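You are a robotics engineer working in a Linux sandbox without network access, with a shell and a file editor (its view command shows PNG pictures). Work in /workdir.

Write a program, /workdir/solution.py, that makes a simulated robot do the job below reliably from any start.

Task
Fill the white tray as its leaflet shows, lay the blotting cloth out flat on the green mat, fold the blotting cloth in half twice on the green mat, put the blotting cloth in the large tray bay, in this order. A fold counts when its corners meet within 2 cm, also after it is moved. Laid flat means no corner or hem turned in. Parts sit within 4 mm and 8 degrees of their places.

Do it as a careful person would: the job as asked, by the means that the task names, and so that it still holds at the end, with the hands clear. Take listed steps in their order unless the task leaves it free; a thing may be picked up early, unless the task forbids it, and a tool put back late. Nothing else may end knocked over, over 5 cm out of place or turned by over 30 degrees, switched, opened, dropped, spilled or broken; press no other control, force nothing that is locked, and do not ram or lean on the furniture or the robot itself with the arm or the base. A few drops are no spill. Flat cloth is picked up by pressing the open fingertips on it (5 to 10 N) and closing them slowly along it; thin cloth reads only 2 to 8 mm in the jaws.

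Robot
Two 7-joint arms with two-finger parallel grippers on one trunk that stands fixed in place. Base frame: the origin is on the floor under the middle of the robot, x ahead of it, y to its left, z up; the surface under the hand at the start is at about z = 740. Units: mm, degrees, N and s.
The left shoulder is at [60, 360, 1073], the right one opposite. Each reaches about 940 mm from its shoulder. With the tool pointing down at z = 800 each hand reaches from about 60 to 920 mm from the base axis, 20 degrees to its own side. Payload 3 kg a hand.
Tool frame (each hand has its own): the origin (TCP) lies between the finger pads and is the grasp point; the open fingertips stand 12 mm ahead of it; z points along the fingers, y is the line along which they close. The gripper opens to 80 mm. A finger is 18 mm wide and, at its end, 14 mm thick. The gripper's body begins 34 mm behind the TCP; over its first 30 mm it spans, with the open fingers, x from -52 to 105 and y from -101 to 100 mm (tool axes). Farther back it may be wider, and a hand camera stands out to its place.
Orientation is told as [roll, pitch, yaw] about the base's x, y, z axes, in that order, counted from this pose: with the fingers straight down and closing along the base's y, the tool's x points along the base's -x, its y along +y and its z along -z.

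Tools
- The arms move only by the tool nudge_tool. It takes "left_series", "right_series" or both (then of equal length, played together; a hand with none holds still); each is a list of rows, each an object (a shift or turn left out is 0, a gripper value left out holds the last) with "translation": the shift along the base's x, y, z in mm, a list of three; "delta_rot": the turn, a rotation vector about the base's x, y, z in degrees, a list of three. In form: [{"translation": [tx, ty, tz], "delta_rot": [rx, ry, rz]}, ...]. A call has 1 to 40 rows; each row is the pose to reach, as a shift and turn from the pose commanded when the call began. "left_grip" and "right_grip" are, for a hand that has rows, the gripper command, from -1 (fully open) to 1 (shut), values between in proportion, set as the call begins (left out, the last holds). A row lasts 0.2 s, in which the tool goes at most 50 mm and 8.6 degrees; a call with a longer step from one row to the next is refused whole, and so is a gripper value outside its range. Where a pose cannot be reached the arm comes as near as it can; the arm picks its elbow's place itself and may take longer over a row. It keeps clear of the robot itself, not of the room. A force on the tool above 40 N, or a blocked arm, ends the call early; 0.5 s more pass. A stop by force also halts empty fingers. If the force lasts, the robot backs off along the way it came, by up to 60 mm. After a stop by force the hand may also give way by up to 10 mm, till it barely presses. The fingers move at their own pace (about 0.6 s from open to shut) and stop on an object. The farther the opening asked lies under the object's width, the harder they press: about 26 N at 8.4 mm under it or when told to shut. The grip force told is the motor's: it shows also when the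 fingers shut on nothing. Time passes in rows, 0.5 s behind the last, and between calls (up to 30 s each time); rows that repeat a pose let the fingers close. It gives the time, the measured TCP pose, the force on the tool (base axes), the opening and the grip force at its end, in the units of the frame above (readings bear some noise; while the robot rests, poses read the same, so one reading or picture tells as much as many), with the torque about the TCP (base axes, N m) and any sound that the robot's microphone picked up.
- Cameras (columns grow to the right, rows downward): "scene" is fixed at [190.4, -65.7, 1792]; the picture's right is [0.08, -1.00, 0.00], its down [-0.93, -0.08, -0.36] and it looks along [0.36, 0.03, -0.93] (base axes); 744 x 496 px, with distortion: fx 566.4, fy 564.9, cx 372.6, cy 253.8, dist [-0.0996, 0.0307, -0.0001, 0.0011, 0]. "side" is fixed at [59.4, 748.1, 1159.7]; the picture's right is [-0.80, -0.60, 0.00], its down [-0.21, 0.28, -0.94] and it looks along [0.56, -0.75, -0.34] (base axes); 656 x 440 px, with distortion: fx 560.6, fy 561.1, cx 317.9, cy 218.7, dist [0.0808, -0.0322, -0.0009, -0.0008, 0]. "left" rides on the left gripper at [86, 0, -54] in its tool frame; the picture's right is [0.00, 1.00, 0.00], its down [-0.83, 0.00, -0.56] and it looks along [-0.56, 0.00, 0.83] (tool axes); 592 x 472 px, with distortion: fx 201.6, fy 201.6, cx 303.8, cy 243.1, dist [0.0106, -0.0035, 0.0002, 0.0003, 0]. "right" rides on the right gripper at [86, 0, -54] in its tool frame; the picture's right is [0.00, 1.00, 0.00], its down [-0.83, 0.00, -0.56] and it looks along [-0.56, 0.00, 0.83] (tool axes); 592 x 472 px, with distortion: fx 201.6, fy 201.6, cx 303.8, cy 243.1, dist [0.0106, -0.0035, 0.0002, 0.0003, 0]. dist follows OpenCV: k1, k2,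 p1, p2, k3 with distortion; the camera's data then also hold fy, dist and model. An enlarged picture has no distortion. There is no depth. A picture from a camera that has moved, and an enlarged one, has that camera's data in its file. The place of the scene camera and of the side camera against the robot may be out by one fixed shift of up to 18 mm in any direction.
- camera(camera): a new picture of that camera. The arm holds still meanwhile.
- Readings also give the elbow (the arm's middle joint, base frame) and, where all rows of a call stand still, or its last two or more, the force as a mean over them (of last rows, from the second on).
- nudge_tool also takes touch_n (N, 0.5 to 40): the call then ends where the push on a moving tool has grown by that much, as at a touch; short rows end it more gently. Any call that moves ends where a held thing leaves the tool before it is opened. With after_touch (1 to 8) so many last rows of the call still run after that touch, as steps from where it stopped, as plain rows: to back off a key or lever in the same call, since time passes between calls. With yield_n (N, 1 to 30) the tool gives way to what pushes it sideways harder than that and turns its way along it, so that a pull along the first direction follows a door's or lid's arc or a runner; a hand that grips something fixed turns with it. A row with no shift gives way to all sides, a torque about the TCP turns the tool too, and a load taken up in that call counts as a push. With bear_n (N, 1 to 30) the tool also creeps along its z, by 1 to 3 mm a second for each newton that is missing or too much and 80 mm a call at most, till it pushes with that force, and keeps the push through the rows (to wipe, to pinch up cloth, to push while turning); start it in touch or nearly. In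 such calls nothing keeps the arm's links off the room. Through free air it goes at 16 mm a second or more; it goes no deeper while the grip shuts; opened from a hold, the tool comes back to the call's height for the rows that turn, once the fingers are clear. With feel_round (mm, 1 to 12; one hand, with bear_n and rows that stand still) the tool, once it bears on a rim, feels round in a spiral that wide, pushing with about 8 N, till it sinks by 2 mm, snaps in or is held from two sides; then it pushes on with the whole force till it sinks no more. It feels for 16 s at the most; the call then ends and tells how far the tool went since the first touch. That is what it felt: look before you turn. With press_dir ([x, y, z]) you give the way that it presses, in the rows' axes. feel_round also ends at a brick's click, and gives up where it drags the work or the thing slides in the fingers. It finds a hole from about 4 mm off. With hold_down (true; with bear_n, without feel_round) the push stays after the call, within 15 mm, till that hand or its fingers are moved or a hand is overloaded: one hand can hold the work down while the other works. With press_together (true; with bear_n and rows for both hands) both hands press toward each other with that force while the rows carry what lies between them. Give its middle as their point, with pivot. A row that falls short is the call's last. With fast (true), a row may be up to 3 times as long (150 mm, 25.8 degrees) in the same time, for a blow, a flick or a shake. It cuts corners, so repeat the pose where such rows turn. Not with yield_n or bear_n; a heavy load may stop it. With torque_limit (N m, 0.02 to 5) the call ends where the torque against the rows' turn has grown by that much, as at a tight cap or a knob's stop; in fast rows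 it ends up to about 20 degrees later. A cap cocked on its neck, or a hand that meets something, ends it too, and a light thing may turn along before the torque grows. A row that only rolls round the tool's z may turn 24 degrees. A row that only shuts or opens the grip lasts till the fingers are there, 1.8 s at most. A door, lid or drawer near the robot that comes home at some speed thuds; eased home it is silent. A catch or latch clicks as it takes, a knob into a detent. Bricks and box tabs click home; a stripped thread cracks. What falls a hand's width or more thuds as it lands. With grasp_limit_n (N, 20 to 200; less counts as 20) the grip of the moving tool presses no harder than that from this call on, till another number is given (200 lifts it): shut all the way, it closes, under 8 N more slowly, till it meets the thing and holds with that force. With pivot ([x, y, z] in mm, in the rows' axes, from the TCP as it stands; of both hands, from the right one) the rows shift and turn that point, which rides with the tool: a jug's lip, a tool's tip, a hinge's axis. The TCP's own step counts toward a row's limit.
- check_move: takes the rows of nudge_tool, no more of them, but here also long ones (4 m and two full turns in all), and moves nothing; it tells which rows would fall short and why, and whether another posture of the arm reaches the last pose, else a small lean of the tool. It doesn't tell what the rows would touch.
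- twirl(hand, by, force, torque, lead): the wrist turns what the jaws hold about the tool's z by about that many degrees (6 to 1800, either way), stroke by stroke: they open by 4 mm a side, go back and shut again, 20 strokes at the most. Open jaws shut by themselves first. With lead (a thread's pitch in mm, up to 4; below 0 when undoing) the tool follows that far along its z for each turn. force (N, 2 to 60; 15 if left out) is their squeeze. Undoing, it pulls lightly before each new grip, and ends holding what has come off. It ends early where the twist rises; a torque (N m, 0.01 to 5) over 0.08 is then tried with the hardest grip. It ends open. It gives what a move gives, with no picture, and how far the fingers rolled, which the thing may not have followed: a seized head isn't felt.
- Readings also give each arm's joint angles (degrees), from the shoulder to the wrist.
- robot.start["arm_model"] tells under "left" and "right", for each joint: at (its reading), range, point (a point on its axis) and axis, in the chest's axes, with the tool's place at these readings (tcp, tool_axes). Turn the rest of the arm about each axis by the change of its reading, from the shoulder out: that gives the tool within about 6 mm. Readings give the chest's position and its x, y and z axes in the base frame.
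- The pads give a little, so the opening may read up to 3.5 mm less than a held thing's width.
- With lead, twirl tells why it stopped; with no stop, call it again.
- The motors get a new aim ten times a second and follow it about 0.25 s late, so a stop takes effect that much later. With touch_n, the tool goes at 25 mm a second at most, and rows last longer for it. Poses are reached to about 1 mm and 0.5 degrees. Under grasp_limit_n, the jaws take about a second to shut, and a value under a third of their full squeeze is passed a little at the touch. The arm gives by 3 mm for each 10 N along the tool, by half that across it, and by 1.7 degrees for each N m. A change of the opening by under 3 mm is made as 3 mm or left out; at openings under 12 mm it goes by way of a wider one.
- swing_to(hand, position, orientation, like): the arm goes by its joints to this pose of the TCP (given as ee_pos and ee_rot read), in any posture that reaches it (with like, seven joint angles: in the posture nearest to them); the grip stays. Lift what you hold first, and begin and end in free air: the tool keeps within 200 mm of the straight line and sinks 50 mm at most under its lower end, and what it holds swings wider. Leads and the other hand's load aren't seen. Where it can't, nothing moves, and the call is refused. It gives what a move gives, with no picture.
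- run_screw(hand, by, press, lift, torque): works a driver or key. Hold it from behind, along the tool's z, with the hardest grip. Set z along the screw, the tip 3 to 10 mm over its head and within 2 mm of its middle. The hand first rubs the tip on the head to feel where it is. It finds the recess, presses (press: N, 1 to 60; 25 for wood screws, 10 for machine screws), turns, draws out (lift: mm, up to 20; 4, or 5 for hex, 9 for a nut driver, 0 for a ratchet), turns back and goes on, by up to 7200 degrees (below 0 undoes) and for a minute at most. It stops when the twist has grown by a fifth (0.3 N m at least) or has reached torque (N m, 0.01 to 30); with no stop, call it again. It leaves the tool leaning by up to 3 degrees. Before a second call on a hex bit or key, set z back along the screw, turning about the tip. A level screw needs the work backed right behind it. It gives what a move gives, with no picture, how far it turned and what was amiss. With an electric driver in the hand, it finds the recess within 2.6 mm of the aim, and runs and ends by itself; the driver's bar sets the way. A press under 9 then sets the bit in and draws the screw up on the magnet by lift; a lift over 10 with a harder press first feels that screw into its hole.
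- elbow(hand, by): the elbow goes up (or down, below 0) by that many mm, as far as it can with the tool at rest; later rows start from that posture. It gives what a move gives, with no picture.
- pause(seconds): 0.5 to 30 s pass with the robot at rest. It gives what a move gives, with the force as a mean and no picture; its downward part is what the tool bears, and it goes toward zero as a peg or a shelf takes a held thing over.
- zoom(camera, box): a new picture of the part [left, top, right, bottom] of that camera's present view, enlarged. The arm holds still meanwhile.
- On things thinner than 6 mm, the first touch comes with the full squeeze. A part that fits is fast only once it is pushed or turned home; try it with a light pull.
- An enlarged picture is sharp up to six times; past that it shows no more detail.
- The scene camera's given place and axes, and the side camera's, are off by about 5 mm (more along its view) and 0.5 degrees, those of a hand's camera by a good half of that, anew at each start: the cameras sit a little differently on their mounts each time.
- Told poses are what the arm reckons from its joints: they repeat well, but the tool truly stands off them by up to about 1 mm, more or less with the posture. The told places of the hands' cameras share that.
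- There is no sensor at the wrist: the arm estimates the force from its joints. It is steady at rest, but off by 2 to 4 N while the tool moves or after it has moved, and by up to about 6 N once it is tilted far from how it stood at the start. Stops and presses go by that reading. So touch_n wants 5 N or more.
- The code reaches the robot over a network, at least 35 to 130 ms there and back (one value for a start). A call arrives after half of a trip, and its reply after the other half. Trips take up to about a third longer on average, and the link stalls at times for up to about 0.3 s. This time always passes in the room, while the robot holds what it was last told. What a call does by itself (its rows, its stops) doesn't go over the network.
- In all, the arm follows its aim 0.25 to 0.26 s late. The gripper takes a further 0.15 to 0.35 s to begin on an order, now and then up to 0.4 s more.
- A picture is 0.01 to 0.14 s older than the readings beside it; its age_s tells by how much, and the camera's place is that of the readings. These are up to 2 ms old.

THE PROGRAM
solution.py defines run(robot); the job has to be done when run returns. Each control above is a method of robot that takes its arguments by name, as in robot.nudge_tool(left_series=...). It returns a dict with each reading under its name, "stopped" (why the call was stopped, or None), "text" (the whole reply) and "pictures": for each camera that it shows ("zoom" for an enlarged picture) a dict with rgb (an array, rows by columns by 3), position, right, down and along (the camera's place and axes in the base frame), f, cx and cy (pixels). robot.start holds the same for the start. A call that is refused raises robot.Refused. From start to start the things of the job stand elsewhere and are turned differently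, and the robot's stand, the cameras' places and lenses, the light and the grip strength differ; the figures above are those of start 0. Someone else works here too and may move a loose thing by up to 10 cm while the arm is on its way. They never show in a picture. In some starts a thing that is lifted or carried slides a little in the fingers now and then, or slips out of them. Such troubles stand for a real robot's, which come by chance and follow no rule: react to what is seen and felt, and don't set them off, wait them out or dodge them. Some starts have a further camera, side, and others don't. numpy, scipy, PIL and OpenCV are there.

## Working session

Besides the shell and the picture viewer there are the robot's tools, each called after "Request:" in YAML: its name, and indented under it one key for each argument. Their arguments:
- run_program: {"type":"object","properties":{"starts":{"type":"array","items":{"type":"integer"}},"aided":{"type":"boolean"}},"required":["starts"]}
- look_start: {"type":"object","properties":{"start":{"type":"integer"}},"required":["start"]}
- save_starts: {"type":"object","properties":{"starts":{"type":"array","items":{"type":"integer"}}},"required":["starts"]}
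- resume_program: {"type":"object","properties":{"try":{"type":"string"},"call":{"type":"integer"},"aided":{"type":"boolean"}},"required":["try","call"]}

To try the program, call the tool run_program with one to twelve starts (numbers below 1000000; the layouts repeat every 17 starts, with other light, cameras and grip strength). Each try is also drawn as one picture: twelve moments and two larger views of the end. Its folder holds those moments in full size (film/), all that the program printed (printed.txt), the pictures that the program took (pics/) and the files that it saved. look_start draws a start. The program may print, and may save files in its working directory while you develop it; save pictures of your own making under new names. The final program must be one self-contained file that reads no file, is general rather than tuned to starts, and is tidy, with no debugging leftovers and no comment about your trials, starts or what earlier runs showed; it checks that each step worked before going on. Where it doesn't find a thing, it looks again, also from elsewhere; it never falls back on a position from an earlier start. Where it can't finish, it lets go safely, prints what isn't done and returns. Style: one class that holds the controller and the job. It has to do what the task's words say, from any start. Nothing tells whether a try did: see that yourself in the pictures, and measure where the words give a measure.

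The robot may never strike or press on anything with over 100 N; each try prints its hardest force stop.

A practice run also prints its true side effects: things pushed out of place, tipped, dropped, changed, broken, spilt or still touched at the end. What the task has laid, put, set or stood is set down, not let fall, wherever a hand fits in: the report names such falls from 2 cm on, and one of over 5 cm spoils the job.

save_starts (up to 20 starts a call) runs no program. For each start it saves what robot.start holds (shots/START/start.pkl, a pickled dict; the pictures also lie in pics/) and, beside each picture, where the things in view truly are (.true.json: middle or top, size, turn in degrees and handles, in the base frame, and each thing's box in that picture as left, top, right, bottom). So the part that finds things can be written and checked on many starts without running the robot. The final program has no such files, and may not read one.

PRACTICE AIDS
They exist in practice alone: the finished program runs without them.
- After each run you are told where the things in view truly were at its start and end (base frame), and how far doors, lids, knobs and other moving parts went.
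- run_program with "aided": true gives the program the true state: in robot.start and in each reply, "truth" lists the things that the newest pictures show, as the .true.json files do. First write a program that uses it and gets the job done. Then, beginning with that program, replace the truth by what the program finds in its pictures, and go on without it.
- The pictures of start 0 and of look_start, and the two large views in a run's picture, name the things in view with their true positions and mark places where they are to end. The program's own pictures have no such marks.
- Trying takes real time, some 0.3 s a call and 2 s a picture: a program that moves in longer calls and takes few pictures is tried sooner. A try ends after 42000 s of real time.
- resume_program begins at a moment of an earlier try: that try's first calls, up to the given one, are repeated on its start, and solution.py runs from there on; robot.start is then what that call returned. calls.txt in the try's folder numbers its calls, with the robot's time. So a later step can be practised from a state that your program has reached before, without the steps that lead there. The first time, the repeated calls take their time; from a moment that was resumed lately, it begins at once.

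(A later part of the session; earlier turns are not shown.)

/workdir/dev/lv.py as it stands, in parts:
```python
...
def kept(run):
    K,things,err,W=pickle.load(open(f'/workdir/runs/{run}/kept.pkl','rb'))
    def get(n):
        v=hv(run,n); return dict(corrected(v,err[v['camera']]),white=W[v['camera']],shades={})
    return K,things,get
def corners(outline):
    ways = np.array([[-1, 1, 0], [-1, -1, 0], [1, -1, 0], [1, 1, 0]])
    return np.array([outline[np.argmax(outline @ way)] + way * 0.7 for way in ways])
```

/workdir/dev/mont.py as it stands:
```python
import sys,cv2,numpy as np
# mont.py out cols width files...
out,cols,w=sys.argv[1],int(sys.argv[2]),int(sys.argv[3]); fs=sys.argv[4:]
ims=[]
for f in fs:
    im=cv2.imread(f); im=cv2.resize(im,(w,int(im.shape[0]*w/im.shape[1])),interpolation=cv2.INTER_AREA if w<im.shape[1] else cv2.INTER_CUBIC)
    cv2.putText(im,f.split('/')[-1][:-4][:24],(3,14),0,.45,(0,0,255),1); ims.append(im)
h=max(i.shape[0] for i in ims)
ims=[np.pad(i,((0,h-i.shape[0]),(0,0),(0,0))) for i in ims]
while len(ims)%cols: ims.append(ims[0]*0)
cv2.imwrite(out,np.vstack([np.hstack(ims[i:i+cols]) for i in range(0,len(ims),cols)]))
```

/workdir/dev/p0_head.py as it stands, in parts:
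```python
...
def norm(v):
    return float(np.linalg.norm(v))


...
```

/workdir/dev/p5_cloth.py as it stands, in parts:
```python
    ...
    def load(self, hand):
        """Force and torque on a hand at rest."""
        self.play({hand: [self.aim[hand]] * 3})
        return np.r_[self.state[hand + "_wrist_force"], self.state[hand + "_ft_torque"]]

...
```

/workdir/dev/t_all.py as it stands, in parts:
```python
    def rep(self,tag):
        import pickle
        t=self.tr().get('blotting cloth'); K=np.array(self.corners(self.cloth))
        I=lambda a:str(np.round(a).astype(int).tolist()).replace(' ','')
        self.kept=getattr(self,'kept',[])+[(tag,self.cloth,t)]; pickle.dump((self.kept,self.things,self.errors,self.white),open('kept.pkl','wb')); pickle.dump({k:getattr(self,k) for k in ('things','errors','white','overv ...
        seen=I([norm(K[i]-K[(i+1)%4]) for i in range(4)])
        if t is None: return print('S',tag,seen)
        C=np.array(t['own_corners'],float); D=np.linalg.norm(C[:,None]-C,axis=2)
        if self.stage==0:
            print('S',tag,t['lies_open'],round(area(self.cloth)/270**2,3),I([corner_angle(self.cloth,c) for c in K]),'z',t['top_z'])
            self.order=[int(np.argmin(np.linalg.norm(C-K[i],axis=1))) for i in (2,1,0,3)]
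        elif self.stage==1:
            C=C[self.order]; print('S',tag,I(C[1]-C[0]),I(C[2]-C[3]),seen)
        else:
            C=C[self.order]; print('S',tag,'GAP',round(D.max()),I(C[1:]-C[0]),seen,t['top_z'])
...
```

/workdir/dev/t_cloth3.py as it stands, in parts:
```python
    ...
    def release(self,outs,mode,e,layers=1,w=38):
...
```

Request:
run_program:
  starts: [34,36,38,43,44,45,46,48,50,35]
  aided: true

```text
start 34: the program ran to its end; ended at 512 s after 238 calls; force stops 0; side effects: none; picture: runs/048_start34/film.png
truly, at the start (base frame, mm): build-up tray middle [523.0, 42.0, 752.0], turned 110.0 degrees; welled mixing plate middle [729.0, 245.0, 747.0], turned 1.0 degrees; rinsing cup middle [709.0, 353.0, 765.0], turned -118.0 degrees; build-up brush middle [740.0, 14.0, 763.0], turned -89.0 degrees; blotting cloth middle [522.0, 296.0, 742.0], its own corners [[376.0, 334.0, 741.0], [398.0, 206.0, 741.0], [655.0, 199.0, 741.0], [606.0, 227.0, 752.0]], 59% lying open; green mat top [555.0, -255.0, 740.0], turned -90.0 degrees; large tray bay top [472.0, 24.0, 744.0], turned 110.0 degrees; wooden brush rest middle [739.0, 27.0, 752.0], turned -89.0 degrees; premolar section middle [800.0, -102.0, 762.0], turned -90.0 degrees; premolar die middle [800.0, -144.0, 760.0], turned -90.0 degrees; incisor section middle [801.0, -186.0, 763.0], turned -90.0 degrees; molar die middle [800.0, -228.0, 760.0], turned -90.0 degrees; double molar section middle [845.0, -102.0, 762.0], turned -90.0 degrees; canine die middle [845.0, -144.0, 760.0], turned -90.0 degrees
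truly, at the end (base frame, mm): build-up tray middle [521.0, 36.0, 752.0], turned 111.0 degrees; welled mixing plate middle [614.0, 29.0, 751.0], turned -69.0 degrees; rinsing cup middle [579.0, 121.0, 769.0], turned -119.0 degrees; build-up brush middle [647.0, 84.0, 763.0], turned 111.0 degrees; blotting cloth middle [559.0, -264.0, 744.0], its own corners [[413.0, -367.0, 741.0], [639.0, -414.0, 744.0], [632.0, -147.0, 750.0], [478.0, -105.0, 741.0]], 73% lying open; green mat top [555.0, -255.0, 740.0], turned -90.0 degrees; large tray bay top [471.0, 18.0, 744.0], turned 111.0 degrees
off cup [1.0, -1.3, 0.0] err [0.1, -1.7, 0.0]
mb [0.7, 1.0, -0.6]
plan r s-30 lean[4.0, -8.0]
STOP ['carry_cloth', 'lay_out', 'spread_cloth', 'attempt'] None 222.9
Trying again: the arms could not follow the cloth's way.
S 0 0.56 0.563 [88,85,96,86] z 768.0
STOP ['carry_cloth', 'lay_out', 'spread_cloth', 'attempt'] None 270.5
Trying again: the arms could not follow the cloth's way.
S 0 0.59 0.582 [111,92,109,107] z 762.0
cloth share 0.64
S 0 0.69 0.696 [96,93,107,101] z 765.0
S 0 0.73 0.737 [96,93,49,93] z 773.0
cloth share 0.38
Trying again: the cloth has been moved.
S 0 0.73 0.737 [96,93,48,89] z 773.0
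cloth share 0.39
Trying again: the cloth has been moved.
S 0 0.73 0.737 [96,93,48,93] z 773.0
cloth share 0.39
Trying again: the cloth has been moved.
S 0 0.73 0.737 [98,93,49,93] z 773.0
cloth share 0.4
Trying again: the cloth has been moved.
S 0 0.73 0.736 [96,93,50,89] z 773.0
cloth share 0.4
Trying again: the cloth has been moved.
S 0 0.73 0.737 [96,92,49,92] z 773.0
cloth share 0.4
Trying again: the cloth has been moved.
S 0 0.73 0.737 [96,93,49,93] z 773.0
cloth share 0.4
Trying again: the cloth has been moved.
S 0 0.73 0.737 [96,93,48,93] z 773.0
cloth share 0.39
Trying again: the cloth has been moved.
S 0 0.73 0.736 [98,93,50,93] z 773.0
Stopped: the cloth did not lie as it should. Not done: lay the cloth out flat, fold it once, fold it a second time, put it in the bay.
END [[0, 0, 0], [1, -1, 0], [0, 0, 0]] 511.3

start 36: the program ran to its end; ended at 477 s after 280 calls; force stops 0; side effects: none; picture: runs/048_start36/film.png
truly, at the start (base frame, mm): build-up tray middle [582.0, -47.0, 752.0], turned 15.0 degrees; welled mixing plate middle [757.0, 234.0, 747.0], turned -91.0 degrees; rinsing cup middle [817.0, 324.0, 765.0], turned -179.0 degrees; build-up brush middle [823.0, 192.0, 744.0], turned -97.0 degrees; blotting cloth middle [572.0, 246.0, 742.0], its own corners [[426.0, 283.0, 741.0], [448.0, 156.0, 741.0], [705.0, 148.0, 741.0], [656.0, 177.0, 752.0]], 59% lying open; green mat top [605.0, -305.0, 740.0], turned -90.0 degrees; large tray bay top [568.0, 5.0, 744.0], turned 15.0 degrees; premolar section middle [850.0, -153.0, 762.0], turned -90.0 degrees; premolar die middle [850.0, -194.0, 760.0], turned -90.0 degrees; incisor section middle [851.0, -236.0, 763.0], turned -90.0 degrees; molar die middle [850.0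, -278.0, 760.0], turned -90.0 degrees; wooden brush rest middle [795.0, 27.0, 752.0], turned -90.0 degrees; double molar section middle [895.0, -152.0, 762.0], turned -90.0 degrees; canine die middle [895.0, -194.0, 760.0], turned -90.0 degrees; single molar section middle [895.0, -236.0, 762.0], turned -90.0 degrees
truly, at the end (base frame, mm): build-up tray middle [582.0, -30.0, 752.0], turned 1.0 degrees; welled mixing plate middle [545.0, -114.0, 751.0], turned -179.0 degrees; rinsing cup middle [641.0, -113.0, 769.0], turned -176.0 degrees; build-up brush middle [585.0, -164.0, 763.0], turned 1.0 degrees; blotting cloth middle [582.0, 25.0, 747.0], its own corners [[505.0, -42.0, 754.0], [508.0, -35.0, 745.0], [517.0, -21.0, 753.0], [508.0, -32.0, 752.0]], 27% lying open; green mat top [605.0, -305.0, 740.0], turned -90.0 degrees; large tray bay top [581.0, 24.0, 744.0], turned 1.0 degrees
truly, parts that move: door lever turns from 0 (shut) to 40 (open) degrees: -0 at the start, -0 to -0 on the way, -0 at the end
Trying again: the plate has been moved.
plan plate none
plan plate none
rake plate True
plan brush none
plan l s40 lean[9.0, 7.0]
mb [-0.7, -0.2, -2.9]
plan r s20 lean[0.0, 0.0]
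S 1 0.98 0.999 [98,93,92,100] z 749.0
S 2 [-1,4,0] [-5,-2,0] [272,134,279,136]
lv -3 w 4.0 trail -40.0 STOP ['travel', 'fold_over', 'attempt'] None 362.4
slid -6.5 short 12.0 slid -6.5 short -2.0 S 3 GAP 19 [[-2,4,0],[2,4,1],[4,18,3]] [137,134,139,137] 754.0
S 4 GAP 23 [[-3,-7,8],[1,2,7],[9,13,8]] [146,138,133,136] 759.0
off brush [3.7, 0.5, 0.1] err [-0.9, -0.0, 0.1]
mb [-1.0, -0.0, -1.9]
plan r s10 lean[0.0, 0.0]
Done: the tray is filled and the folded cloth lies in its large bay.
END [[2, 1, 0], [0, 0, 0], [1, 0, 0]] 475.9

start 38: the program ran to its end; ended at 360 s after 198 calls; force stops 0; side effects: none; picture: runs/048_start38/film.png
truly, at the start (base frame, mm): build-up tray middle [592.0, 47.0, 752.0], turned -88.0 degrees; welled mixing plate middle [740.0, 251.0, 747.0], turned -92.0 degrees; rinsing cup middle [810.0, 333.0, 765.0], turned -3.0 degrees; build-up brush middle [838.0, 33.0, 763.0], turned -80.0 degrees; blotting cloth middle [566.0, 302.0, 742.0], its own corners [[417.0, 328.0, 741.0], [449.0, 201.0, 741.0], [706.0, 215.0, 741.0], [655.0, 240.0, 752.0]], 59% lying open; green mat top [605.0, -255.0, 740.0], turned -90.0 degrees; large tray bay top [646.0, 49.0, 744.0], turned -88.0 degrees; incisor section middle [851.0, -186.0, 763.0], turned -90.0 degrees; molar die middle [850.0, -228.0, 760.0], turned -90.0 degrees; premolar die middle [850.0, -144.0, 760.0], turned -90.0 degrees; premolar section middle [850.0, -102.0, 762.0], turned -90.0 degrees; single molar section middle [895.0, -186.0, 762.0], turned -90.0 degrees; canine section middle [895.0, -228.0, 763.0], turned -90.0 degrees; canine die middle [895.0, -144.0, 760.0], turned -90.0 degrees; double molar section middle [895.0, -102.0, 762.0], turned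 -90.0 degrees; die rack middle [895.0, -165.0, 753.0], turned -90.0 degrees
truly, at the end (base frame, mm): build-up tray middle [593.0, 47.0, 752.0], turned -88.0 degrees; welled mixing plate middle [509.0, 85.0, 751.0], turned -88.0 degrees; rinsing cup middle [512.0, -13.0, 769.0], turned -3.0 degrees; build-up brush middle [459.0, 44.0, 763.0], turned -88.0 degrees; blotting cloth middle [657.0, 46.0, 747.0], its own corners [[573.0, -16.0, 748.0], [576.0, -11.0, 745.0], [586.0, 3.0, 750.0], [581.0, -2.0, 747.0]], 27% lying open; green mat top [605.0, -255.0, 740.0], turned -90.0 degrees; large tray bay top [647.0, 49.0, 744.0], turned -88.0 degrees; wooden brush rest middle [836.0, 45.0, 752.0], turned -80.0 degrees; premolar section middle [850.0, -102.0, 762.0], turned -90.0 degrees; premolar die middle [850.0, -144.0, 760.0], turned -90.0 degrees
mb [-1.4, 0.6, -0.5]
plan l s-10 lean[13.0, -6.0]
S 1 0.98 1.008 [98,95,92,93] z 745.0
S 2 [0,4,1] [-2,-6,4] [279,135,277,136]
lv 2 w 3.2 trail -49.0 slid -9.5 short -3.0 slid -9.5 short -2.0 S 3 GAP 18 [[1,4,1],[-1,17,2],[6,17,3]] [139,134,139,139] 757.0
S 4 GAP 23 [[-3,-5,3],[5,9,2],[10,14,5]] [146,133,140,139] 760.0
Done: the tray is filled and the folded cloth lies in its large bay.
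END [[-1, 1, 0], [-1, 1, 0], [-2, 0, 0]] 359.7

start 43: the program ran to its end; ended at 339 s after 210 calls; force stops 0; side effects: none; picture: runs/048_start43/film.png
truly, at the start (base frame, mm): build-up tray middle [577.0, -73.0, 752.0], turned -14.0 degrees; welled mixing plate middle [812.0, 237.0, 747.0], turned -107.0 degrees; rinsing cup middle [778.0, 344.0, 765.0], turned -141.0 degrees; build-up brush middle [847.0, 148.0, 744.0], turned 91.0 degrees; blotting cloth middle [562.0, 254.0, 742.0], its own corners [[421.0, 309.0, 741.0], [428.0, 179.0, 741.0], [682.0, 142.0, 741.0], [638.0, 176.0, 752.0]], 59% lying open; green mat top [605.0, -305.0, 740.0], turned -90.0 degrees; large tray bay top [591.0, -20.0, 744.0], turned -14.0 degrees; premolar section middle [850.0, -153.0, 762.0], turned -90.0 degrees; wooden brush rest middle [795.0, 27.0, 752.0], turned -90.0 degrees; premolar die middle [850.0, -194.0, 760.0], turned -90.0 degrees; incisor section middle [851.0, -236.0, 763.0], turned -90.0 degrees; molar die middle [850.0, -278.0, 760.0], turned -90.0 degrees; double molar section middle [895.0, -152.0, 762.0], turned -90.0 degrees; canine die middle [895.0, -194.0, 760.0], turned -90.0 degrees; single molar section middle [895.0, -236.0, 762.0], turned -90.0 degrees; die rack middle [895.0, -215.0, 753.0], turned -90.0 degrees
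truly, at the end (base frame, mm): build-up tray middle [576.0, -73.0, 752.0], turned -14.0 degrees; welled mixing plate middle [517.0, -144.0, 751.0], turned 167.0 degrees; rinsing cup middle [612.0, -168.0, 769.0], turned -135.0 degrees; build-up brush middle [706.0, 7.0, 744.0], turned 76.0 degrees; blotting cloth middle [562.0, 254.0, 742.0], its own corners [[421.0, 309.0, 741.0], [428.0, 179.0, 741.0], [682.0, 142.0, 741.0], [638.0, 176.0, 752.0]], 59% lying open; green mat top [605.0, -305.0, 740.0], turned -90.0 degrees; large tray bay top [590.0, -20.0, 744.0], turned -14.0 degrees
truly, parts that move: door lever turns from 0 (shut) to 40 (open) degrees: -0 at the start, -0 to -0 on the way, -0 at the end
mb [-0.1, -0.7, -2.4]
plan l s20 lean[12.0, 0.0]
STOP ['carry_part', 'line_up', 'move_part'] stopped in row 15 (left hand): the held  134.0
Trying again: the brush left the fingers.
mb [-0.3, 0.0, -1.5]
plan brush none
plan brush none
rake brush True
Trying again: the brush was lost from sight.
Trying again: the brush was lost from sight.
Trying again: the brush was lost from sight.
Trying again: the brush was lost from sight.
Trying again: the brush was lost from sight.
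Trying again: the brush was lost from sight.
Trying again: the brush was lost from sight.
Trying again: the brush was lost from sight.
Trying again: the brush was lost from sight.
Trying again: the brush was lost from sight.
Stopped: the brush is not in its place. Not done: put the brush in the tray, lay the cloth out flat, fold it once, fold it a second time, put it in the bay.
END [[0, 1, -1], [0, 1, 0], [107, 244, -19]] 338.4

start 44: the program ran to its end; ended at 580 s after 342 calls; force stops 2, the hardest at 52 N; side effects: none; picture: runs/048_start44/film.png
truly, at the start (base frame, mm): build-up tray middle [529.0, -44.0, 752.0], turned 89.0 degrees; welled mixing plate middle [750.0, 101.0, 747.0], turned -105.0 degrees; rinsing cup middle [703.0, 217.0, 765.0], turned 73.0 degrees; build-up brush middle [779.0, 215.0, 744.0], turned 101.0 degrees; blotting cloth middle [522.0, 196.0, 742.0], its own corners [[376.0, 233.0, 741.0], [398.0, 106.0, 741.0], [655.0, 98.0, 741.0], [606.0, 127.0, 752.0]], 59% lying open; green mat top [555.0, -355.0, 740.0], turned -90.0 degrees; large tray bay top [475.0, -43.0, 744.0], turned 89.0 degrees; premolar die middle [800.0, -244.0, 760.0], turned -90.0 degrees; incisor section middle [801.0, -286.0, 763.0], turned -90.0 degrees; premolar section middle [800.0, -203.0, 762.0], turned -90.0 degrees; molar die middle [800.0, -328.0, 760.0], turned -90.0 degrees; single molar section middle [845.0, -286.0, 762.0], turned -90.0 degrees; canine die middle [845.0, -244.0, 760.0], turned -90.0 degrees; double molar section middle [845.0, -202.0, 762.0], turned -90.0 degrees; canine section middle [845.0, -328.0, 763.0], turned -90.0 degrees; die rack middle [845.0, -265.0, 753.0], turned -90.0 degrees
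truly, at the end (base frame, mm): build-up tray middle [529.0, -60.0, 752.0], turned 89.0 degrees; welled mixing plate middle [613.0, -101.0, 751.0], turned -91.0 degrees; rinsing cup middle [614.0, -3.0, 769.0], turned 74.0 degrees; build-up brush middle [663.0, -62.0, 763.0], turned 89.0 degrees; blotting cloth middle [499.0, -24.0, 753.0], its own corners [[382.0, -118.0, 747.0], [388.0, -108.0, 745.0], [469.0, 61.0, 741.0], [472.0, 91.0, 741.0]], 39% lying open; green mat top [555.0, -355.0, 740.0], turned -90.0 degrees; large tray bay top [475.0, -58.0, 744.0], turned 89.0 degrees
mb [-1.2, -0.5, -0.8]
plan brush none
plan brush none
rake brush True
mb [-1.3, -0.1, -1.3]
plan l s20 lean[0.0, 0.0]
Trying again: the cloth was not caught.
S 0 0.6 0.608 [104,82,93,113] z 754.0
Trying again: the cloth was not caught.
S 0 0.6 0.609 [104,76,95,112] z 755.0
Trying again: the cloth was not caught.
STOP ['travel', 'park', 'let_go'] None 259.5
S 0 0.6 0.614 [106,85,88,115] z 754.0
S 1 0.98 1.004 [99,92,90,87] z 748.0
S 2 [-2,5,3] [-2,-7,4] [279,132,279,134]
lv 2 w 3.9 trail -38.0 STOP ['travel', 'fold_over', 'attempt'] None 404.5
slid -2.0 short 7.0 slid -2.0 short -5.0 STOP ['unroll', 'fold_over', 'attempt'] stopped in row 2 (right hand): the force 441.1
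S 3 GAP 36 [[0,5,3],[6,29,2],[4,36,3]] [152,134,153,139] 755.0
STOP ['press_on_cloth', 'put_away', 'attempt'] stopped in row 4 (right hand): the force 452.9
S 0 GAP 228 [[-6,-10,2],[84,199,-4],[81,169,-4]] [231,135,201,123] 782.0
STOP ['travel', 'press_on_cloth', 'pinch_line'] None 497.9
Trying again: the hands did not get to the cloth.
S 0 0.39 0.398 [113,70,100,144] z 782.0
STOP ['travel', 'press_on_cloth', 'pinch_line'] None 511.0
Trying again: the hands did not get to the cloth.
STOP ['travel', 'park', 'let_go'] None 512.0
S 0 0.39 0.398 [113,70,100,150] z 782.0
STOP ['travel', 'press_on_cloth', 'pinch_line'] None 532.8
Trying again: the hands did not get to the cloth.
STOP ['travel', 'park', 'let_go'] None 533.8
S 0 0.39 0.398 [108,70,100,150] z 782.0
STOP ['travel', 'press_on_cloth', 'pinch_line'] None 551.7
Trying again: the hands did not get to the cloth.
STOP ['travel', 'park', 'let_go'] None 553.4
S 0 0.39 0.398 [113,70,100,142] z 782.0
STOP ['travel', 'press_on_cloth', 'pinch_line'] None 569.7
Trying again: the hands did not get to the cloth.
STOP ['travel', 'park', 'let_go'] None 570.7
S 0 0.39 0.398 [109,70,100,147] z 782.0
Stopped: the cloth did not lie as it should. Not done: lay the cloth out flat, fold it once, fold it a second time, put it in the bay.
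END [[0, -1, 0], [0, 0, 0], [0, 0, 0]] 578.3

start 45: the program ran to its end; ended at 393 s after 216 calls; force stops 0; side effects: none; picture: runs/048_start45/film.png
truly, at the start (base frame, mm): build-up tray middle [600.0, 23.0, 752.0], turned -5.0 degrees; welled mixing plate middle [748.0, 246.0, 747.0], turned -93.0 degrees; rinsing cup middle [821.0, 360.0, 765.0], turned -118.0 degrees; build-up brush middle [785.0, 105.0, 744.0], turned 120.0 degrees; blotting cloth middle [572.0, 296.0, 742.0], its own corners [[426.0, 333.0, 741.0], [448.0, 206.0, 741.0], [705.0, 198.0, 741.0], [656.0, 227.0, 752.0]], 59% lying open; green mat top [605.0, -255.0, 740.0], turned -90.0 degrees; large tray bay top [605.0, 77.0, 744.0], turned -5.0 degrees; incisor section middle [851.0, -186.0, 763.0], turned -90.0 degrees; premolar die middle [850.0, -144.0, 760.0], turned -90.0 degrees; molar die middle [850.0, -228.0, 760.0], turned -90.0 degrees; premolar section middle [850.0, -103.0, 762.0], turned -90.0 degrees; single molar section middle [895.0, -186.0, 762.0], turned -90.0 degrees; canine section middle [895.0, -228.0, 763.0], turned -90.0 degrees; canine die middle [895.0, -144.0, 760.0], turned -90.0 degrees; double molar section middle [895.0, -102.0, 762.0], turned -90.0 degrees; die rack middle [895.0, -165.0, 753.0], turned -90.0 degrees
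truly, at the end (base frame, mm): build-up tray middle [596.0, 24.0, 752.0], turned -1.0 degrees; welled mixing plate middle [554.0, -59.0, 751.0], turned -1.0 degrees; rinsing cup middle [652.0, -61.0, 769.0], turned -114.0 degrees; build-up brush middle [594.0, -110.0, 763.0], turned -1.0 degrees; blotting cloth middle [601.0, 82.0, 747.0], its own corners [[526.0, 2.0, 752.0], [524.0, 14.0, 745.0], [541.0, 34.0, 751.0], [538.0, 25.0, 753.0]], 28% lying open; green mat top [605.0, -255.0, 740.0], turned -90.0 degrees; large tray bay top [597.0, 78.0, 744.0], turned -1.0 degrees; wooden brush rest middle [782.0, 29.0, 752.0], turned -73.0 degrees; premolar section middle [850.0, -103.0, 762.0], turned -90.0 degrees; double molar section middle [895.0, -102.0, 762.0], turned -90.0 degrees; premolar die middle [850.0, -144.0, 760.0], turned -90.0 degrees; build-up tray leaflet middle [996.0, 186.0, 873.0], turned -94.0 degrees; canine die middle [895.0, -144.0, 760.0], turned -90.0 degrees; incisor section middle [851.0, -186.0, 763.0], turned -90.0 degrees; die rack middle [895.0, -165.0, 753.0], turned -90.0 degrees; single molar section middle [895.0, -186.0, 762.0], turned -90.0 degrees
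truly, parts that move: door lever turns from 0 (shut) to 40 (open) degrees: -0 at the start, -0 to -0 on the way, -0 at the end
mb [-1.2, 0.6, -1.2]
plan l s10 lean[0.0, 0.0]
off brush [1.8, 0.6, 0.0] err [-1.8, -0.6, 0.2]
S 1 0.98 1.008 [112,93,88,92] z 751.0
S 2 [1,6,1] [0,-7,13] [279,137,277,136]
lv -7 w 4.2 trail -31.0 slid 2.5 short 13.0 slid 2.5 short 125.0 S 3 GAP 29 [[2,4,1],[8,21,2],[10,27,3]] [146,137,145,139] 758.0
S 4 GAP 35 [[2,-12,7],[14,11,8],[17,20,6]] [154,125,149,139] 760.0
off plate [-1.8, 0.8, 0.0] err [-0.4, 0.4, -0.5]
off cup [1.0, -2.1, 0.0] err [-2.3, 1.6, 0.0]
Done: the tray is filled and the folded cloth lies in its large bay.
END [[-1, 0, 0], [-1, 0, 0], [0, 0, 0]] 392.5

start 46: the program ran to its end; ended at 442 s after 271 calls; force stops 1, the hardest at 48 N; side effects: none; picture: runs/048_start46/film.png
truly, at the start (base frame, mm): build-up tray middle [508.0, 62.0, 752.0], turned 163.0 degrees; welled mixing plate middle [711.0, 270.0, 747.0], turned 176.0 degrees; rinsing cup middle [763.0, 403.0, 765.0], turned -57.0 degrees; build-up brush middle [771.0, 117.0, 763.0], turned -108.0 degrees; blotting cloth middle [500.0, 361.0, 743.0], its own corners [[359.0, 408.0, 741.0], [371.0, 277.0, 741.0], [625.0, 253.0, 741.0], [578.0, 286.0, 752.0]], 60% lying open; green mat top [555.0, -205.0, 740.0], turned -90.0 degrees; large tray bay top [492.0, 10.0, 744.0], turned 163.0 degrees; wooden brush rest middle [775.0, 129.0, 752.0], turned -108.0 degrees; premolar die middle [800.0, -94.0, 760.0], turned -90.0 degrees; incisor section middle [801.0, -136.0, 763.0], turned -90.0 degrees; premolar section middle [800.0, -53.0, 762.0], turned -90.0 degrees; molar die middle [800.0, -178.0, 760.0], turned -90.0 degrees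; single molar section middle [845.0, -136.0, 762.0], turned -90.0 degrees; canine die middle [845.0, -94.0, 760.0], turned -90.0 degrees; double molar section middle [845.0, -52.0, 762.0], turned -90.0 degrees; canine section middle [845.0, -178.0, 763.0], turned -90.0 degrees
truly, at the end (base frame, mm): build-up tray middle [507.0, 82.0, 752.0], turned 172.0 degrees; welled mixing plate middle [559.0, 161.0, 751.0], turned 172.0 degrees; rinsing cup middle [461.0, 174.0, 769.0], turned -41.0 degrees; build-up brush middle [525.0, 215.0, 763.0], turned 172.0 degrees; blotting cloth middle [511.0, 29.0, 748.0], its own corners [[417.0, -33.0, 756.0], [416.0, -26.0, 745.0], [448.0, 4.0, 750.0], [442.0, -13.0, 752.0]], 30% lying open; green mat top [555.0, -205.0, 740.0], turned -90.0 degrees; large tray bay top [500.0, 29.0, 744.0], turned 172.0 degrees
truly, parts that move: door lever turns from 0 (shut) to 40 (open) degrees: -0 at the start, -0 to -0 on the way, -0 at the end
off cup [-2.0, 2.4, 0.0] err [-0.1, 2.8, 0.0]
mb [0.3, 1.2, -0.7]
plan l s10 lean[0.0, 0.0]
S 1 1.0 1.01 [103,93,88,92] z 748.0
S 2 [0,6,1] [-4,-7,5] [281,135,277,134]
lv -3 w 3.6 trail -41.0 slid -2.5 short 12.0 slid -2.5 short -10.0 S 3 GAP 34 [[0,5,1],[6,29,2],[8,33,5]] [151,137,154,139] 754.0
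STOP ['grip', 'shut_on_cloth', 'put_away', 'attempt'] stopped in row 1 (right hand): the force 363.7
S 4 GAP 49 [[1,-8,10],[26,12,7],[32,30,5]] [157,161,110,137] 761.0
off cup [-1.5, 1.2, 0.0] err [0.9, 2.0, 0.0]
off brush [-2.8, 0.9, 1.2] err [-2.3, 0.2, -1.0]
mb [-1.4, 0.7, 0.4]
plan r s20 lean[0.0, 0.0]
Done: the tray is filled and the folded cloth lies in its large bay.
END [[0, -1, -1], [0, -1, 0], [1, 0, 0]] 441.1

start 48: the program ran to its end; ended at 892 s after 400 calls; force stops 0; side effects: none; picture: runs/048_start48/film.png
truly, at the start (base frame, mm): build-up tray middle [515.0, -18.0, 752.0], turned -90.0 degrees; welled mixing plate middle [719.0, 164.0, 747.0], turned -109.0 degrees; rinsing cup middle [754.0, 265.0, 765.0], turned 149.0 degrees; build-up brush middle [743.0, -4.0, 763.0], turned -84.0 degrees; blotting cloth middle [537.0, 209.0, 743.0], its own corners [[391.0, 241.0, 741.0], [417.0, 114.0, 741.0], [672.0, 116.0, 741.0], [624.0, 144.0, 752.0]], 60% lying open; green mat top [555.0, -355.0, 740.0], turned -90.0 degrees; large tray bay top [569.0, -18.0, 744.0], turned -90.0 degrees; incisor section middle [801.0, -286.0, 763.0], turned -90.0 degrees; premolar die middle [800.0, -244.0, 760.0], turned -90.0 degrees; molar die middle [800.0, -328.0, 760.0], turned -90.0 degrees; premolar section middle [800.0, -203.0, 762.0], turned -90.0 degrees; wooden brush rest middle [742.0, 8.0, 752.0], turned -84.0 degrees; single molar section middle [845.0, -286.0, 762.0], turned -90.0 degrees; canine die middle [845.0, -244.0, 760.0], turned -90.0 degrees; canine section middle [845.0, -328.0, 763.0], turned -90.0 degrees; double molar section middle [845.0, -202.0, 762.0], turned -90.0 degrees
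truly, at the end (base frame, mm): build-up tray middle [515.0, -1.0, 752.0], turned -90.0 degrees; welled mixing plate middle [432.0, 38.0, 751.0], turned -90.0 degrees; rinsing cup middle [432.0, -60.0, 769.0], turned 49.0 degrees; build-up brush middle [381.0, -2.0, 763.0], turned -90.0 degrees; blotting cloth middle [525.0, -288.0, 747.0], its own corners [[468.0, -415.0, 741.0], [578.0, -423.0, 755.0], [559.0, -164.0, 741.0], [472.0, -151.0, 745.0]], 55% lying open; green mat top [555.0, -355.0, 740.0], turned -90.0 degrees; large tray bay top [569.0, -1.0, 744.0], turned -90.0 degrees
truly, parts that move: door lever turns from 0 (shut) to 40 (open) degrees: -0 at the start, -0 to -0 on the way, -0 at the end
STOP ['carry_part', 'line_up', 'move_part'] stopped in row 8 (left hand): the held t 100.5
Trying again: the cup left the fingers.
off cup [1.5, 0.3, 0.0] err [-0.1, 0.5, 0.0]
plan r s10 lean[0.0, 0.0]
STOP ['line_up', 'move_part'] stopped in row 4 (right hand): the held  188.8
Trying again: the brush left the fingers.
plan r s10 lean[0.0, 0.0]
S 0 0.93 0.957 [104,93,90,85] z 761.0
STOP ['carry_cloth', 'lay_out', 'spread_cloth', 'attempt'] None 349.4
Trying again: the arms could not follow the cloth's way.
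S 0 0.59 0.598 [90,92,108,102] z 754.0
cloth share 0.69
S 0 0.89 0.9 [98,93,93,97] z 763.0
S 0 0.9 0.934 [98,92,85,113] z 765.0
S 0 0.91 0.929 [98,92,87,108] z 758.0
S 0 0.85 0.873 [98,93,85,109] z 765.0
S 0 0.89 0.911 [126,93,88,70] z 763.0
cloth share 0.67
S 0 0.92 0.932 [98,92,88,54] z 760.0
S 0 0.88 0.909 [98,93,88,116] z 764.0
S 0 0.86 0.875 [139,93,87,115] z 753.0
STOP ['carry_cloth', 'lay_out', 'spread_cloth', 'attempt'] None 859.4
Trying again: the arms could not follow the cloth's way.
S 0 0.55 0.54 [87,87,81,128] z 776.0
cloth share 0.43
Trying again: the cloth has been moved.
S 0 0.55 0.54 [87,87,82,130] z 776.0
Stopped: the cloth did not lie as it should. Not done: lay the cloth out flat, fold it once, fold it a second time, put it in the bay.
END [[1, 1, 0], [1, 1, 0], [1, 0, 0]] 891.6

start 50: the program ran to its end; ended at 879 s after 436 calls; force stops 1, the hardest at 54 N; side effects: none; picture: runs/048_start50/film.png
truly, at the start (base frame, mm): build-up tray middle [527.0, 12.0, 752.0], turned 91.0 degrees; welled mixing plate middle [750.0, 255.0, 747.0], turned 7.0 degrees; rinsing cup middle [780.0, 422.0, 765.0], turned 87.0 degrees; build-up brush middle [783.0, 64.0, 744.0], turned 66.0 degrees; blotting cloth middle [536.0, 361.0, 742.0], its own corners [[390.0, 400.0, 741.0], [411.0, 271.0, 741.0], [668.0, 263.0, 741.0], [619.0, 292.0, 752.0]], 60% lying open; green mat top [555.0, -205.0, 740.0], turned -90.0 degrees; large tray bay top [473.0, 11.0, 744.0], turned 91.0 degrees; incisor section middle [801.0, -136.0, 763.0], turned -90.0 degrees; premolar die middle [800.0, -94.0, 760.0], turned -90.0 degrees; molar die middle [800.0, -178.0, 760.0], turned -90.0 degrees; premolar section middle [800.0, -53.0,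 762.0], turned -90.0 degrees; single molar section middle [845.0, -136.0, 762.0], turned -90.0 degrees; canine die middle [845.0, -94.0, 760.0], turned -90.0 degrees; canine section middle [845.0, -178.0, 763.0], turned -90.0 degrees; double molar section middle [845.0, -52.0, 762.0], turned -90.0 degrees; die rack middle [845.0, -115.0, 753.0], turned -90.0 degrees
truly, at the end (base frame, mm): build-up tray middle [529.0, 52.0, 752.0], turned 99.0 degrees; welled mixing plate middle [617.0, 25.0, 751.0], turned -81.0 degrees; rinsing cup middle [603.0, 121.0, 769.0], turned 85.0 degrees; build-up brush middle [663.0, 60.0, 762.0], turned 99.0 degrees; blotting cloth middle [554.0, -208.0, 745.0], its own corners [[400.0, -275.0, 741.0], [647.0, -373.0, 741.0], [514.0, -138.0, 743.0], [546.0, -106.0, 743.0]], 64% lying open; green mat top [555.0, -205.0, 740.0], turned -90.0 degrees; large tray bay top [475.0, 43.0, 744.0], turned 99.0 degrees
STOP ['carry_part', 'line_up', 'move_part'] stopped in row 3 (left hand): the held t 60.8
Trying again: the plate left the fingers.
STOP ['carry_part', 'line_up', 'move_part'] stopped in row 7 (left hand): the held t 81.0
Trying again: the plate left the fingers.
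mb [-1.2, 0.5, -0.2]
plan l s-20 lean[4.0, -2.0]
S 1 0.99 1.003 [103,93,90,93] z 750.0
STOP ['press_on_cloth', 'pinch_line', 'fold_across'] stopped in row 4 (right hand): the force 250.5
Trying again: the cloth was not caught.
S 0 [-242,7,0] [-267,-7,8] [263,242,277,265]
S 0 0.91 0.925 [103,93,88,84] z 762.0
S 0 0.92 0.932 [103,93,92,106] z 757.0
S 0 0.87 0.874 [100,93,85,107] z 760.0
S 0 0.82 0.833 [99,93,87,116] z 758.0
S 0 0.78 0.795 [124,92,88,126] z 761.0
cloth share 0.71
S 0 0.78 0.793 [122,92,88,123] z 761.0
cloth share 0.73
S 0 0.76 0.754 [116,93,87,106] z 760.0
S 0 0.77 0.776 [122,91,87,130] z 762.0
S 0 0.71 0.708 [120,91,88,123] z 763.0
S 0 0.64 0.648 [144,91,88,111] z 771.0
Stopped: the cloth did not lie as it should. Not done: lay the cloth out flat, fold it once, fold it a second time, put it in the bay.
END [[0, 1, 0], [-1, 0, 0], [-13, 1, -1]] 879.1

start 35: the program ran to its end; ended at 450 s after 254 calls; force stops 0; side effects: none; picture: runs/048_start35/film.png
truly, at the start (base frame, mm): build-up tray middle [572.0, -49.0, 752.0], turned -157.0 degrees; welled mixing plate middle [748.0, 207.0, 747.0], turned -87.0 degrees; rinsing cup middle [746.0, 304.0, 765.0], turned 85.0 degrees; build-up brush middle [816.0, 158.0, 744.0], turned 83.0 degrees; blotting cloth middle [567.0, 256.0, 742.0], its own corners [[418.0, 282.0, 741.0], [450.0, 156.0, 741.0], [707.0, 168.0, 741.0], [656.0, 193.0, 752.0]], 60% lying open; green mat top [605.0, -305.0, 740.0], turned -90.0 degrees; large tray bay top [593.0, -99.0, 744.0], turned -157.0 degrees; wooden brush rest middle [781.0, 74.0, 752.0], turned -101.0 degrees; build-up tray leaflet middle [950.0, 124.0, 873.0], turned -90.0 degrees; premolar section middle [850.0, -153.0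, 762.0], turned -90.0 degrees; premolar die middle [850.0, -194.0, 760.0], turned -90.0 degrees
truly, at the end (base frame, mm): build-up tray middle [571.0, -25.0, 752.0], turned -176.0 degrees; welled mixing plate middle [604.0, 62.0, 751.0], turned -176.0 degrees; rinsing cup middle [507.0, 55.0, 769.0], turned 95.0 degrees; build-up brush middle [563.0, 109.0, 763.0], turned -176.0 degrees; blotting cloth middle [576.0, -73.0, 748.0], its own corners [[506.0, -150.0, 749.0], [505.0, -144.0, 745.0], [514.0, -127.0, 752.0], [513.0, -135.0, 753.0]], 27% lying open; green mat top [605.0, -305.0, 740.0], turned -90.0 degrees; large tray bay top [575.0, -79.0, 744.0], turned -176.0 degrees; wooden brush rest middle [771.0, 69.0, 752.0], turned -90.0 degrees
mb [-1.8, 0.3, -1.6]
plan brush none
plan brush none
rake brush True
mb [-1.0, 1.0, -1.6]
plan l s10 lean[0.0, 0.0]
S 1 0.99 1.013 [99,93,90,88] z 748.0
S 2 [0,6,1] [-1,-5,6] [281,131,279,131]
lv -1 w 4.0 trail -41.5 slid -0.5 short 16.0 slid -0.5 short -4.0 S 3 GAP 22 [[0,5,1],[8,15,2],[9,20,4]] [142,134,142,141] 756.0
S 4 GAP 25 [[1,-6,4],[8,8,8],[9,17,7]] [143,144,126,140] 761.0
off cup [2.7, -0.9, 0.0] err [1.0, -1.9, 0.0]
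off cup [1.9, -0.2, 0.0] err [0.7, -0.4, 0.0]
Done: the tray is filled and the folded cloth lies in its large bay.
END [[1, 0, 0], [0, 0, 0], [-1, 0, 0]] 449.9
```

```bash
cd /workdir
cat > /tmp/a.py <<'E'
exec(open('/workdir/dev/lv.py').read())
np.set_printoptions(suppress=True,precision=0,linewidth=200)
for s in (36,38,44,45,46,35):
    K,th,_,_=pickle.load(open(f'/workdir/runs/048_start{s}/kept.pkl','rb'))
    i=[k[0] for k in K].index(1); C=np.array(K[i][2]['own_corners']); c=corners(K[i][1]); order=[int(np.argmin(np.linalg.norm(C-c[j],axis=1))) for j in (2,1,0,3)]
    S=np.array(K[i+1][2]['own_corners'])[order]; P=np.array(K[i+2][2]['own_corners'])[order]
    cs=corners(K[i+1][1]); cp=corners(K[i+2][1])
    print(s,'strip y',S[:,1],'seen',cs[:,1],'L1 moved',(P[0]-S[0])[:2],'packet y',P[:,1],'seen',cp[:,1])
E
python3 /tmp/a.py; ls runs/048_start46/pics | tail -32 | tr '\n' ' '
```

```text
36 strip y [-495. -491. -222. -220.] seen [-223. -495. -496. -217.] L1 moved [1. 5.] packet y [-490. -486. -486. -472.] seen [-353. -489. -488. -349.]
38 strip y [-369. -365.  -95.  -89.] seen [ -90. -369. -366.  -89.] L1 moved [-2.  9.] packet y [-360. -356. -343. -343.] seen [-221. -359. -358. -219.]
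44 strip y [-473. -468. -200. -193.] seen [-193. -472. -468. -190.] L1 moved [ -5. -10.] packet y [-483. -478. -454. -447.] seen [-329. -481. -481. -328.]
45 strip y [-441. -435. -170. -163.] seen [-162. -441. -435. -159.] L1 moved [ -7. -10.] packet y [-451. -447. -430. -424.] seen [-305. -451. -455. -311.]
46 strip y [-386. -380. -112. -105.] seen [-104. -385. -383. -105.] L1 moved [-5. -3.] packet y [-389. -384. -360. -356.] seen [-237. -388. -389. -236.]
35 strip y [-493. -487. -218. -213.] seen [-213. -493. -488. -208.] L1 moved [-4. -1.] packet y [-494. -489. -479. -474.] seen [-353. -493. -495. -353.]
272_left.json 272_left.png 274_left.json 274_left.png 276_left.json 276_left.png 278_left.json 278_left.png 279_scene.json 279_scene.png 280_scene.json 280_scene.png 282_left.json 282_left.png 284_left.json 284_left.png 285_scene.json 285_scene.png 288_right.json 288_right.png 294_right.json 294_right.png 302_zoom.json 302_zoom.png 303_zoom.json 303_zoom.png 304_zoom.json 304_zoom.png 305_zoom.json 305_zoom.png 306_scene.json 306_scene.png 
```

```bash
cd /workdir; for s in 46 36; do grep -n "camera\|zoom" runs/048_start$s/calls.txt | tail -60 | awk '{print $1,$2,$3,$4,$5}' | tr '\n' ';' | cut -c1-100; echo; ls runs/048_start$s/pics | grep png | tail -60 | tr '\n' ' '; echo; done
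```

```text
86:86 140.4 s zoom ;87:87 140.5 s zoom ;89:89 143.6 s camera ;91:91 146.3 s camera ;93:93 149.9 s ca

104_zoom.png 105_zoom.png 107_left.png 109_left.png 112_left.png 113_scene.png 115_left.png 122_left.png 132_zoom.png 133_zoom.png 134_zoom.png 135_zoom.png 138_zoom.png 139_zoom.png 140_zoom.png 141_zoom.png 143_left.png 155_zoom.png 156_zoom.png 157_zoom.png 158_zoom.png 162_right.png 163_left.png 183_zoom.png 184_scene.png 187_right.png 188_left.png 199_zoom.png 200_scene.png 202_right.png 213_right.png 215_right.png 218_left.png 220_left.png 248_zoom.png 249_scene.png 251_right.png 257_right.png 265_zoom.png 266_scene.png 267_zoom.png 268_zoom.png 269_zoom.png 270_zoom.png 272_left.png 274_left.png 276_left.png 278_left.png 279_scene.png 280_scene.png 282_left.png 284_left.png 285_scene.png 288_right.png 294_right.png 302_zoom.png 303_zoom.png 304_zoom.png 305_zoom.png 306_scene.png 
85:85 146.3 s camera ;87:87 150.0 s camera ;88:88 150.2 s camera ;90:90 153.0 s camera ;103:103 179.

104_left.png 107_left.png 108_scene.png 110_left.png 126_zoom.png 127_zoom.png 128_zoom.png 129_zoom.png 132_right.png 136_right.png 137_scene.png 140_right.png 147_right.png 156_zoom.png 157_zoom.png 158_zoom.png 159_zoom.png 162_zoom.png 163_zoom.png 164_zoom.png 165_zoom.png 169_right.png 181_zoom.png 182_zoom.png 183_zoom.png 184_zoom.png 188_right.png 189_left.png 208_zoom.png 209_scene.png 212_right.png 213_left.png 224_zoom.png 225_scene.png 227_right.png 237_right.png 240_right.png 243_left.png 245_left.png 271_zoom.png 272_scene.png 274_right.png 280_right.png 288_zoom.png 289_scene.png 290_zoom.png 291_zoom.png 292_zoom.png 293_zoom.png 294_scene.png 296_right.png 298_right.png 299_scene.png 301_right.png 307_right.png 314_zoom.png 315_zoom.png 316_zoom.png 317_zoom.png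 319_scene.png 
```

```bash
cd /workdir; P=runs/048_start46/pics; Q=runs/048_start36/pics; python3 dev/mont.py /tmp/m.png 4 480 $P/213_right.png $P/215_right.png $P/220_left.png $P/248_zoom.png $Q/237_right.png $Q/240_right.png $Q/245_left.png $Q/271_zoom.png; sed -n 200,250p runs/048_start46/calls.txt | cut -c1-60 | head -5
```

```text
200 334.5 s nudge_tool
201 335.7 s nudge_tool
202 337.1 s nudge_tool
203 338.7 s nudge_tool
204 339.6 s nudge_tool
```

View /tmp/m.png

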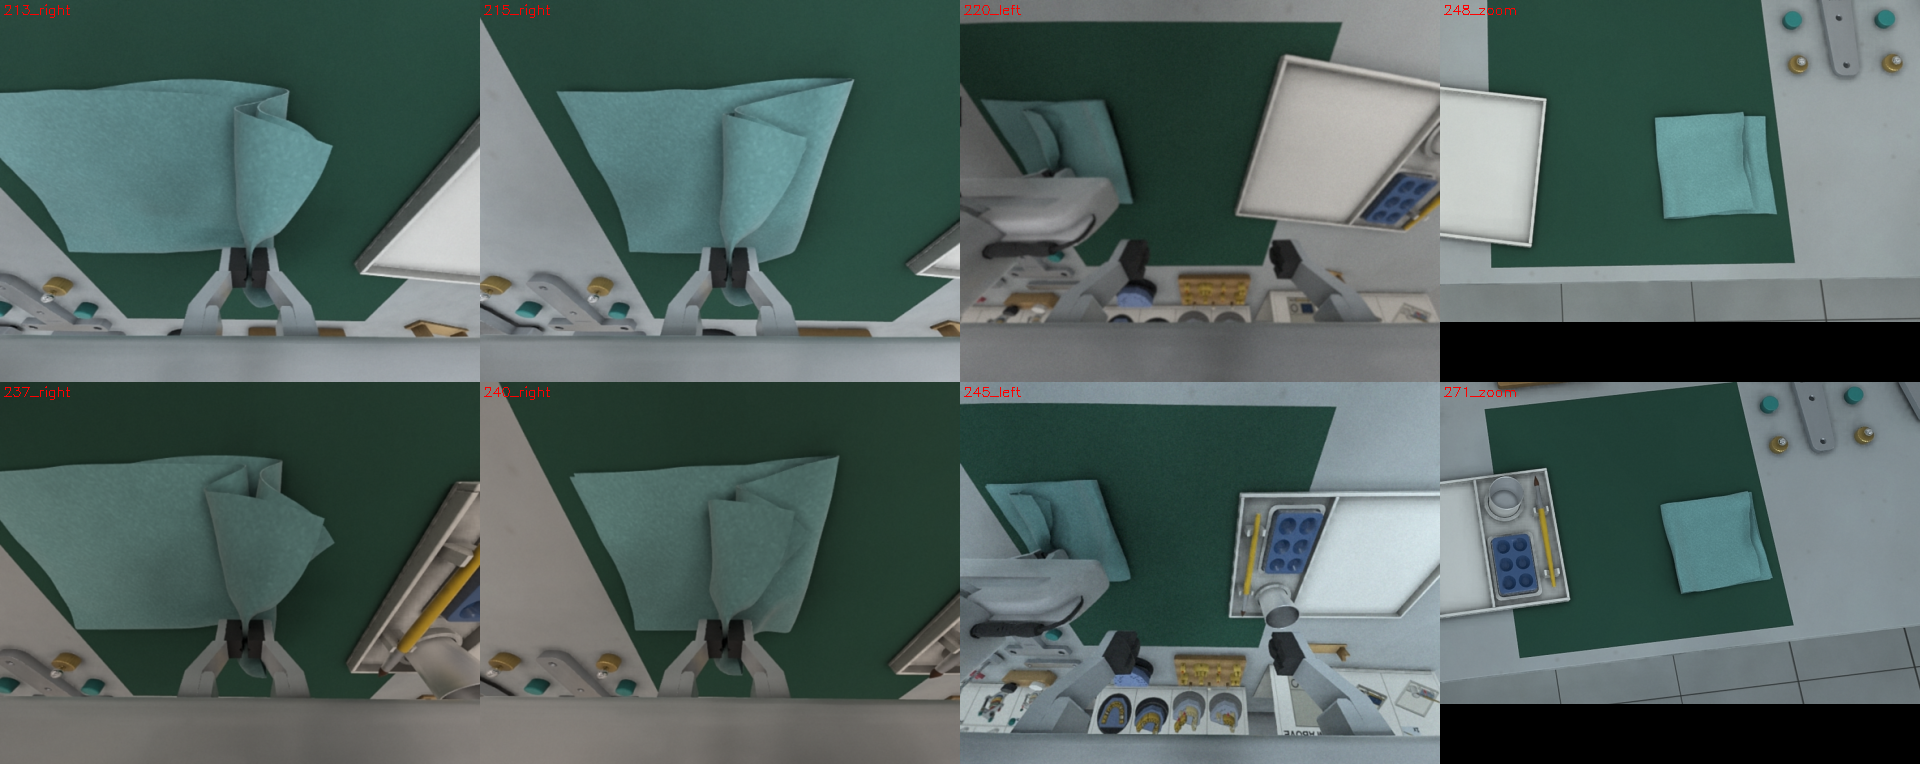

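```bash
cd /workdir
awk '$2>196 && $2<240' runs/048_start34/calls.txt | tr '\n' ';'; echo; awk '$2>205 && $2<262' runs/048_start44/calls.txt | tr '\n' ';' ; echo; awk '$2>238 && $2<260' runs/048_start50/calls.txt | tr '\n' ';'; echo;  awk '$2>255 && $2<305' runs/048_start48/calls.txt | tr '\n' ';'; ls runs/048_start34/film
```

```text
116 197.9 s nudge_tool;117 198.0 s camera;118 198.2 s camera;119 199.7 s nudge_tool;120 205.3 s nudge_tool;121 206.2 s nudge_tool;122 212.4 s nudge_tool;123 214.3 s elbow;124 219.9 s nudge_tool;125 222.9 s nudge_tool;126 226.1 s nudge_tool;127 232.6 s nudge_tool;128 234.7 s nudge_tool;
120 205.5 s elbow;121 205.6 s zoom;122 206.6 s elbow;123 206.7 s zoom;124 206.8 s zoom;125 206.9 s zoom;126 207.1 s zoom;127 208.0 s camera;128 212.7 s nudge_tool;129 217.1 s nudge_tool;130 217.2 s camera;131 217.4 s camera;132 218.8 s nudge_tool;133 224.4 s nudge_tool;134 225.2 s nudge_tool;135 226.2 s nudge_tool;136 228.2 s nudge_tool;137 233.3 s nudge_tool;138 234.4 s elbow;139 235.3 s elbow;140 235.5 s zoom;141 236.4 s elbow;142 236.5 s zoom;143 236.7 s zoom;144 236.8 s zoom;145 236.9 s zoom;146 237.7 s camera;147 242.4 s nudge_tool;148 246.4 s nudge_tool;149 246.6 s camera;150 246.7 s camera;151 248.1 s nudge_tool;152 250.5 s nudge_tool;153 251.3 s nudge_tool;154 252.4 s nudge_tool;155 254.4 s nudge_tool;156 259.5 s nudge_tool;157 260.6 s elbow;
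141 239.1 s nudge_tool;142 240.3 s elbow;143 240.3 s zoom;144 240.5 s camera;145 243.5 s nudge_tool;146 248.8 s nudge_tool;147 248.9 s camera;148 249.0 s camera;149 250.5 s nudge_tool;150 251.9 s nudge_tool;151 252.7 s nudge_tool;152 253.6 s nudge_tool;153 255.2 s nudge_tool;
141 255.9 s elbow;142 257.0 s elbow;143 257.9 s elbow;144 258.0 s zoom;145 258.2 s zoom;146 258.4 s zoom;147 258.5 s zoom;148 264.7 s nudge_tool;149 270.3 s nudge_tool;150 270.5 s camera;151 270.6 s camera;152 272.1 s nudge_tool;153 277.8 s nudge_tool;154 278.6 s nudge_tool;155 284.1 s nudge_tool;156 285.9 s elbow;157 291.4 s nudge_tool;158 292.8 s elbow;159 300.6 s nudge_tool;160 302.1 s nudge_tool;161 303.8 s nudge_tool;00_0s.png
01_25s.png
02_68s.png
03_93s.png
04_113s.png
05_171s.png
06_226s.png
07_289s.png
08_365s.png
09_425s.png
10_512s.png
11_512s.png
```

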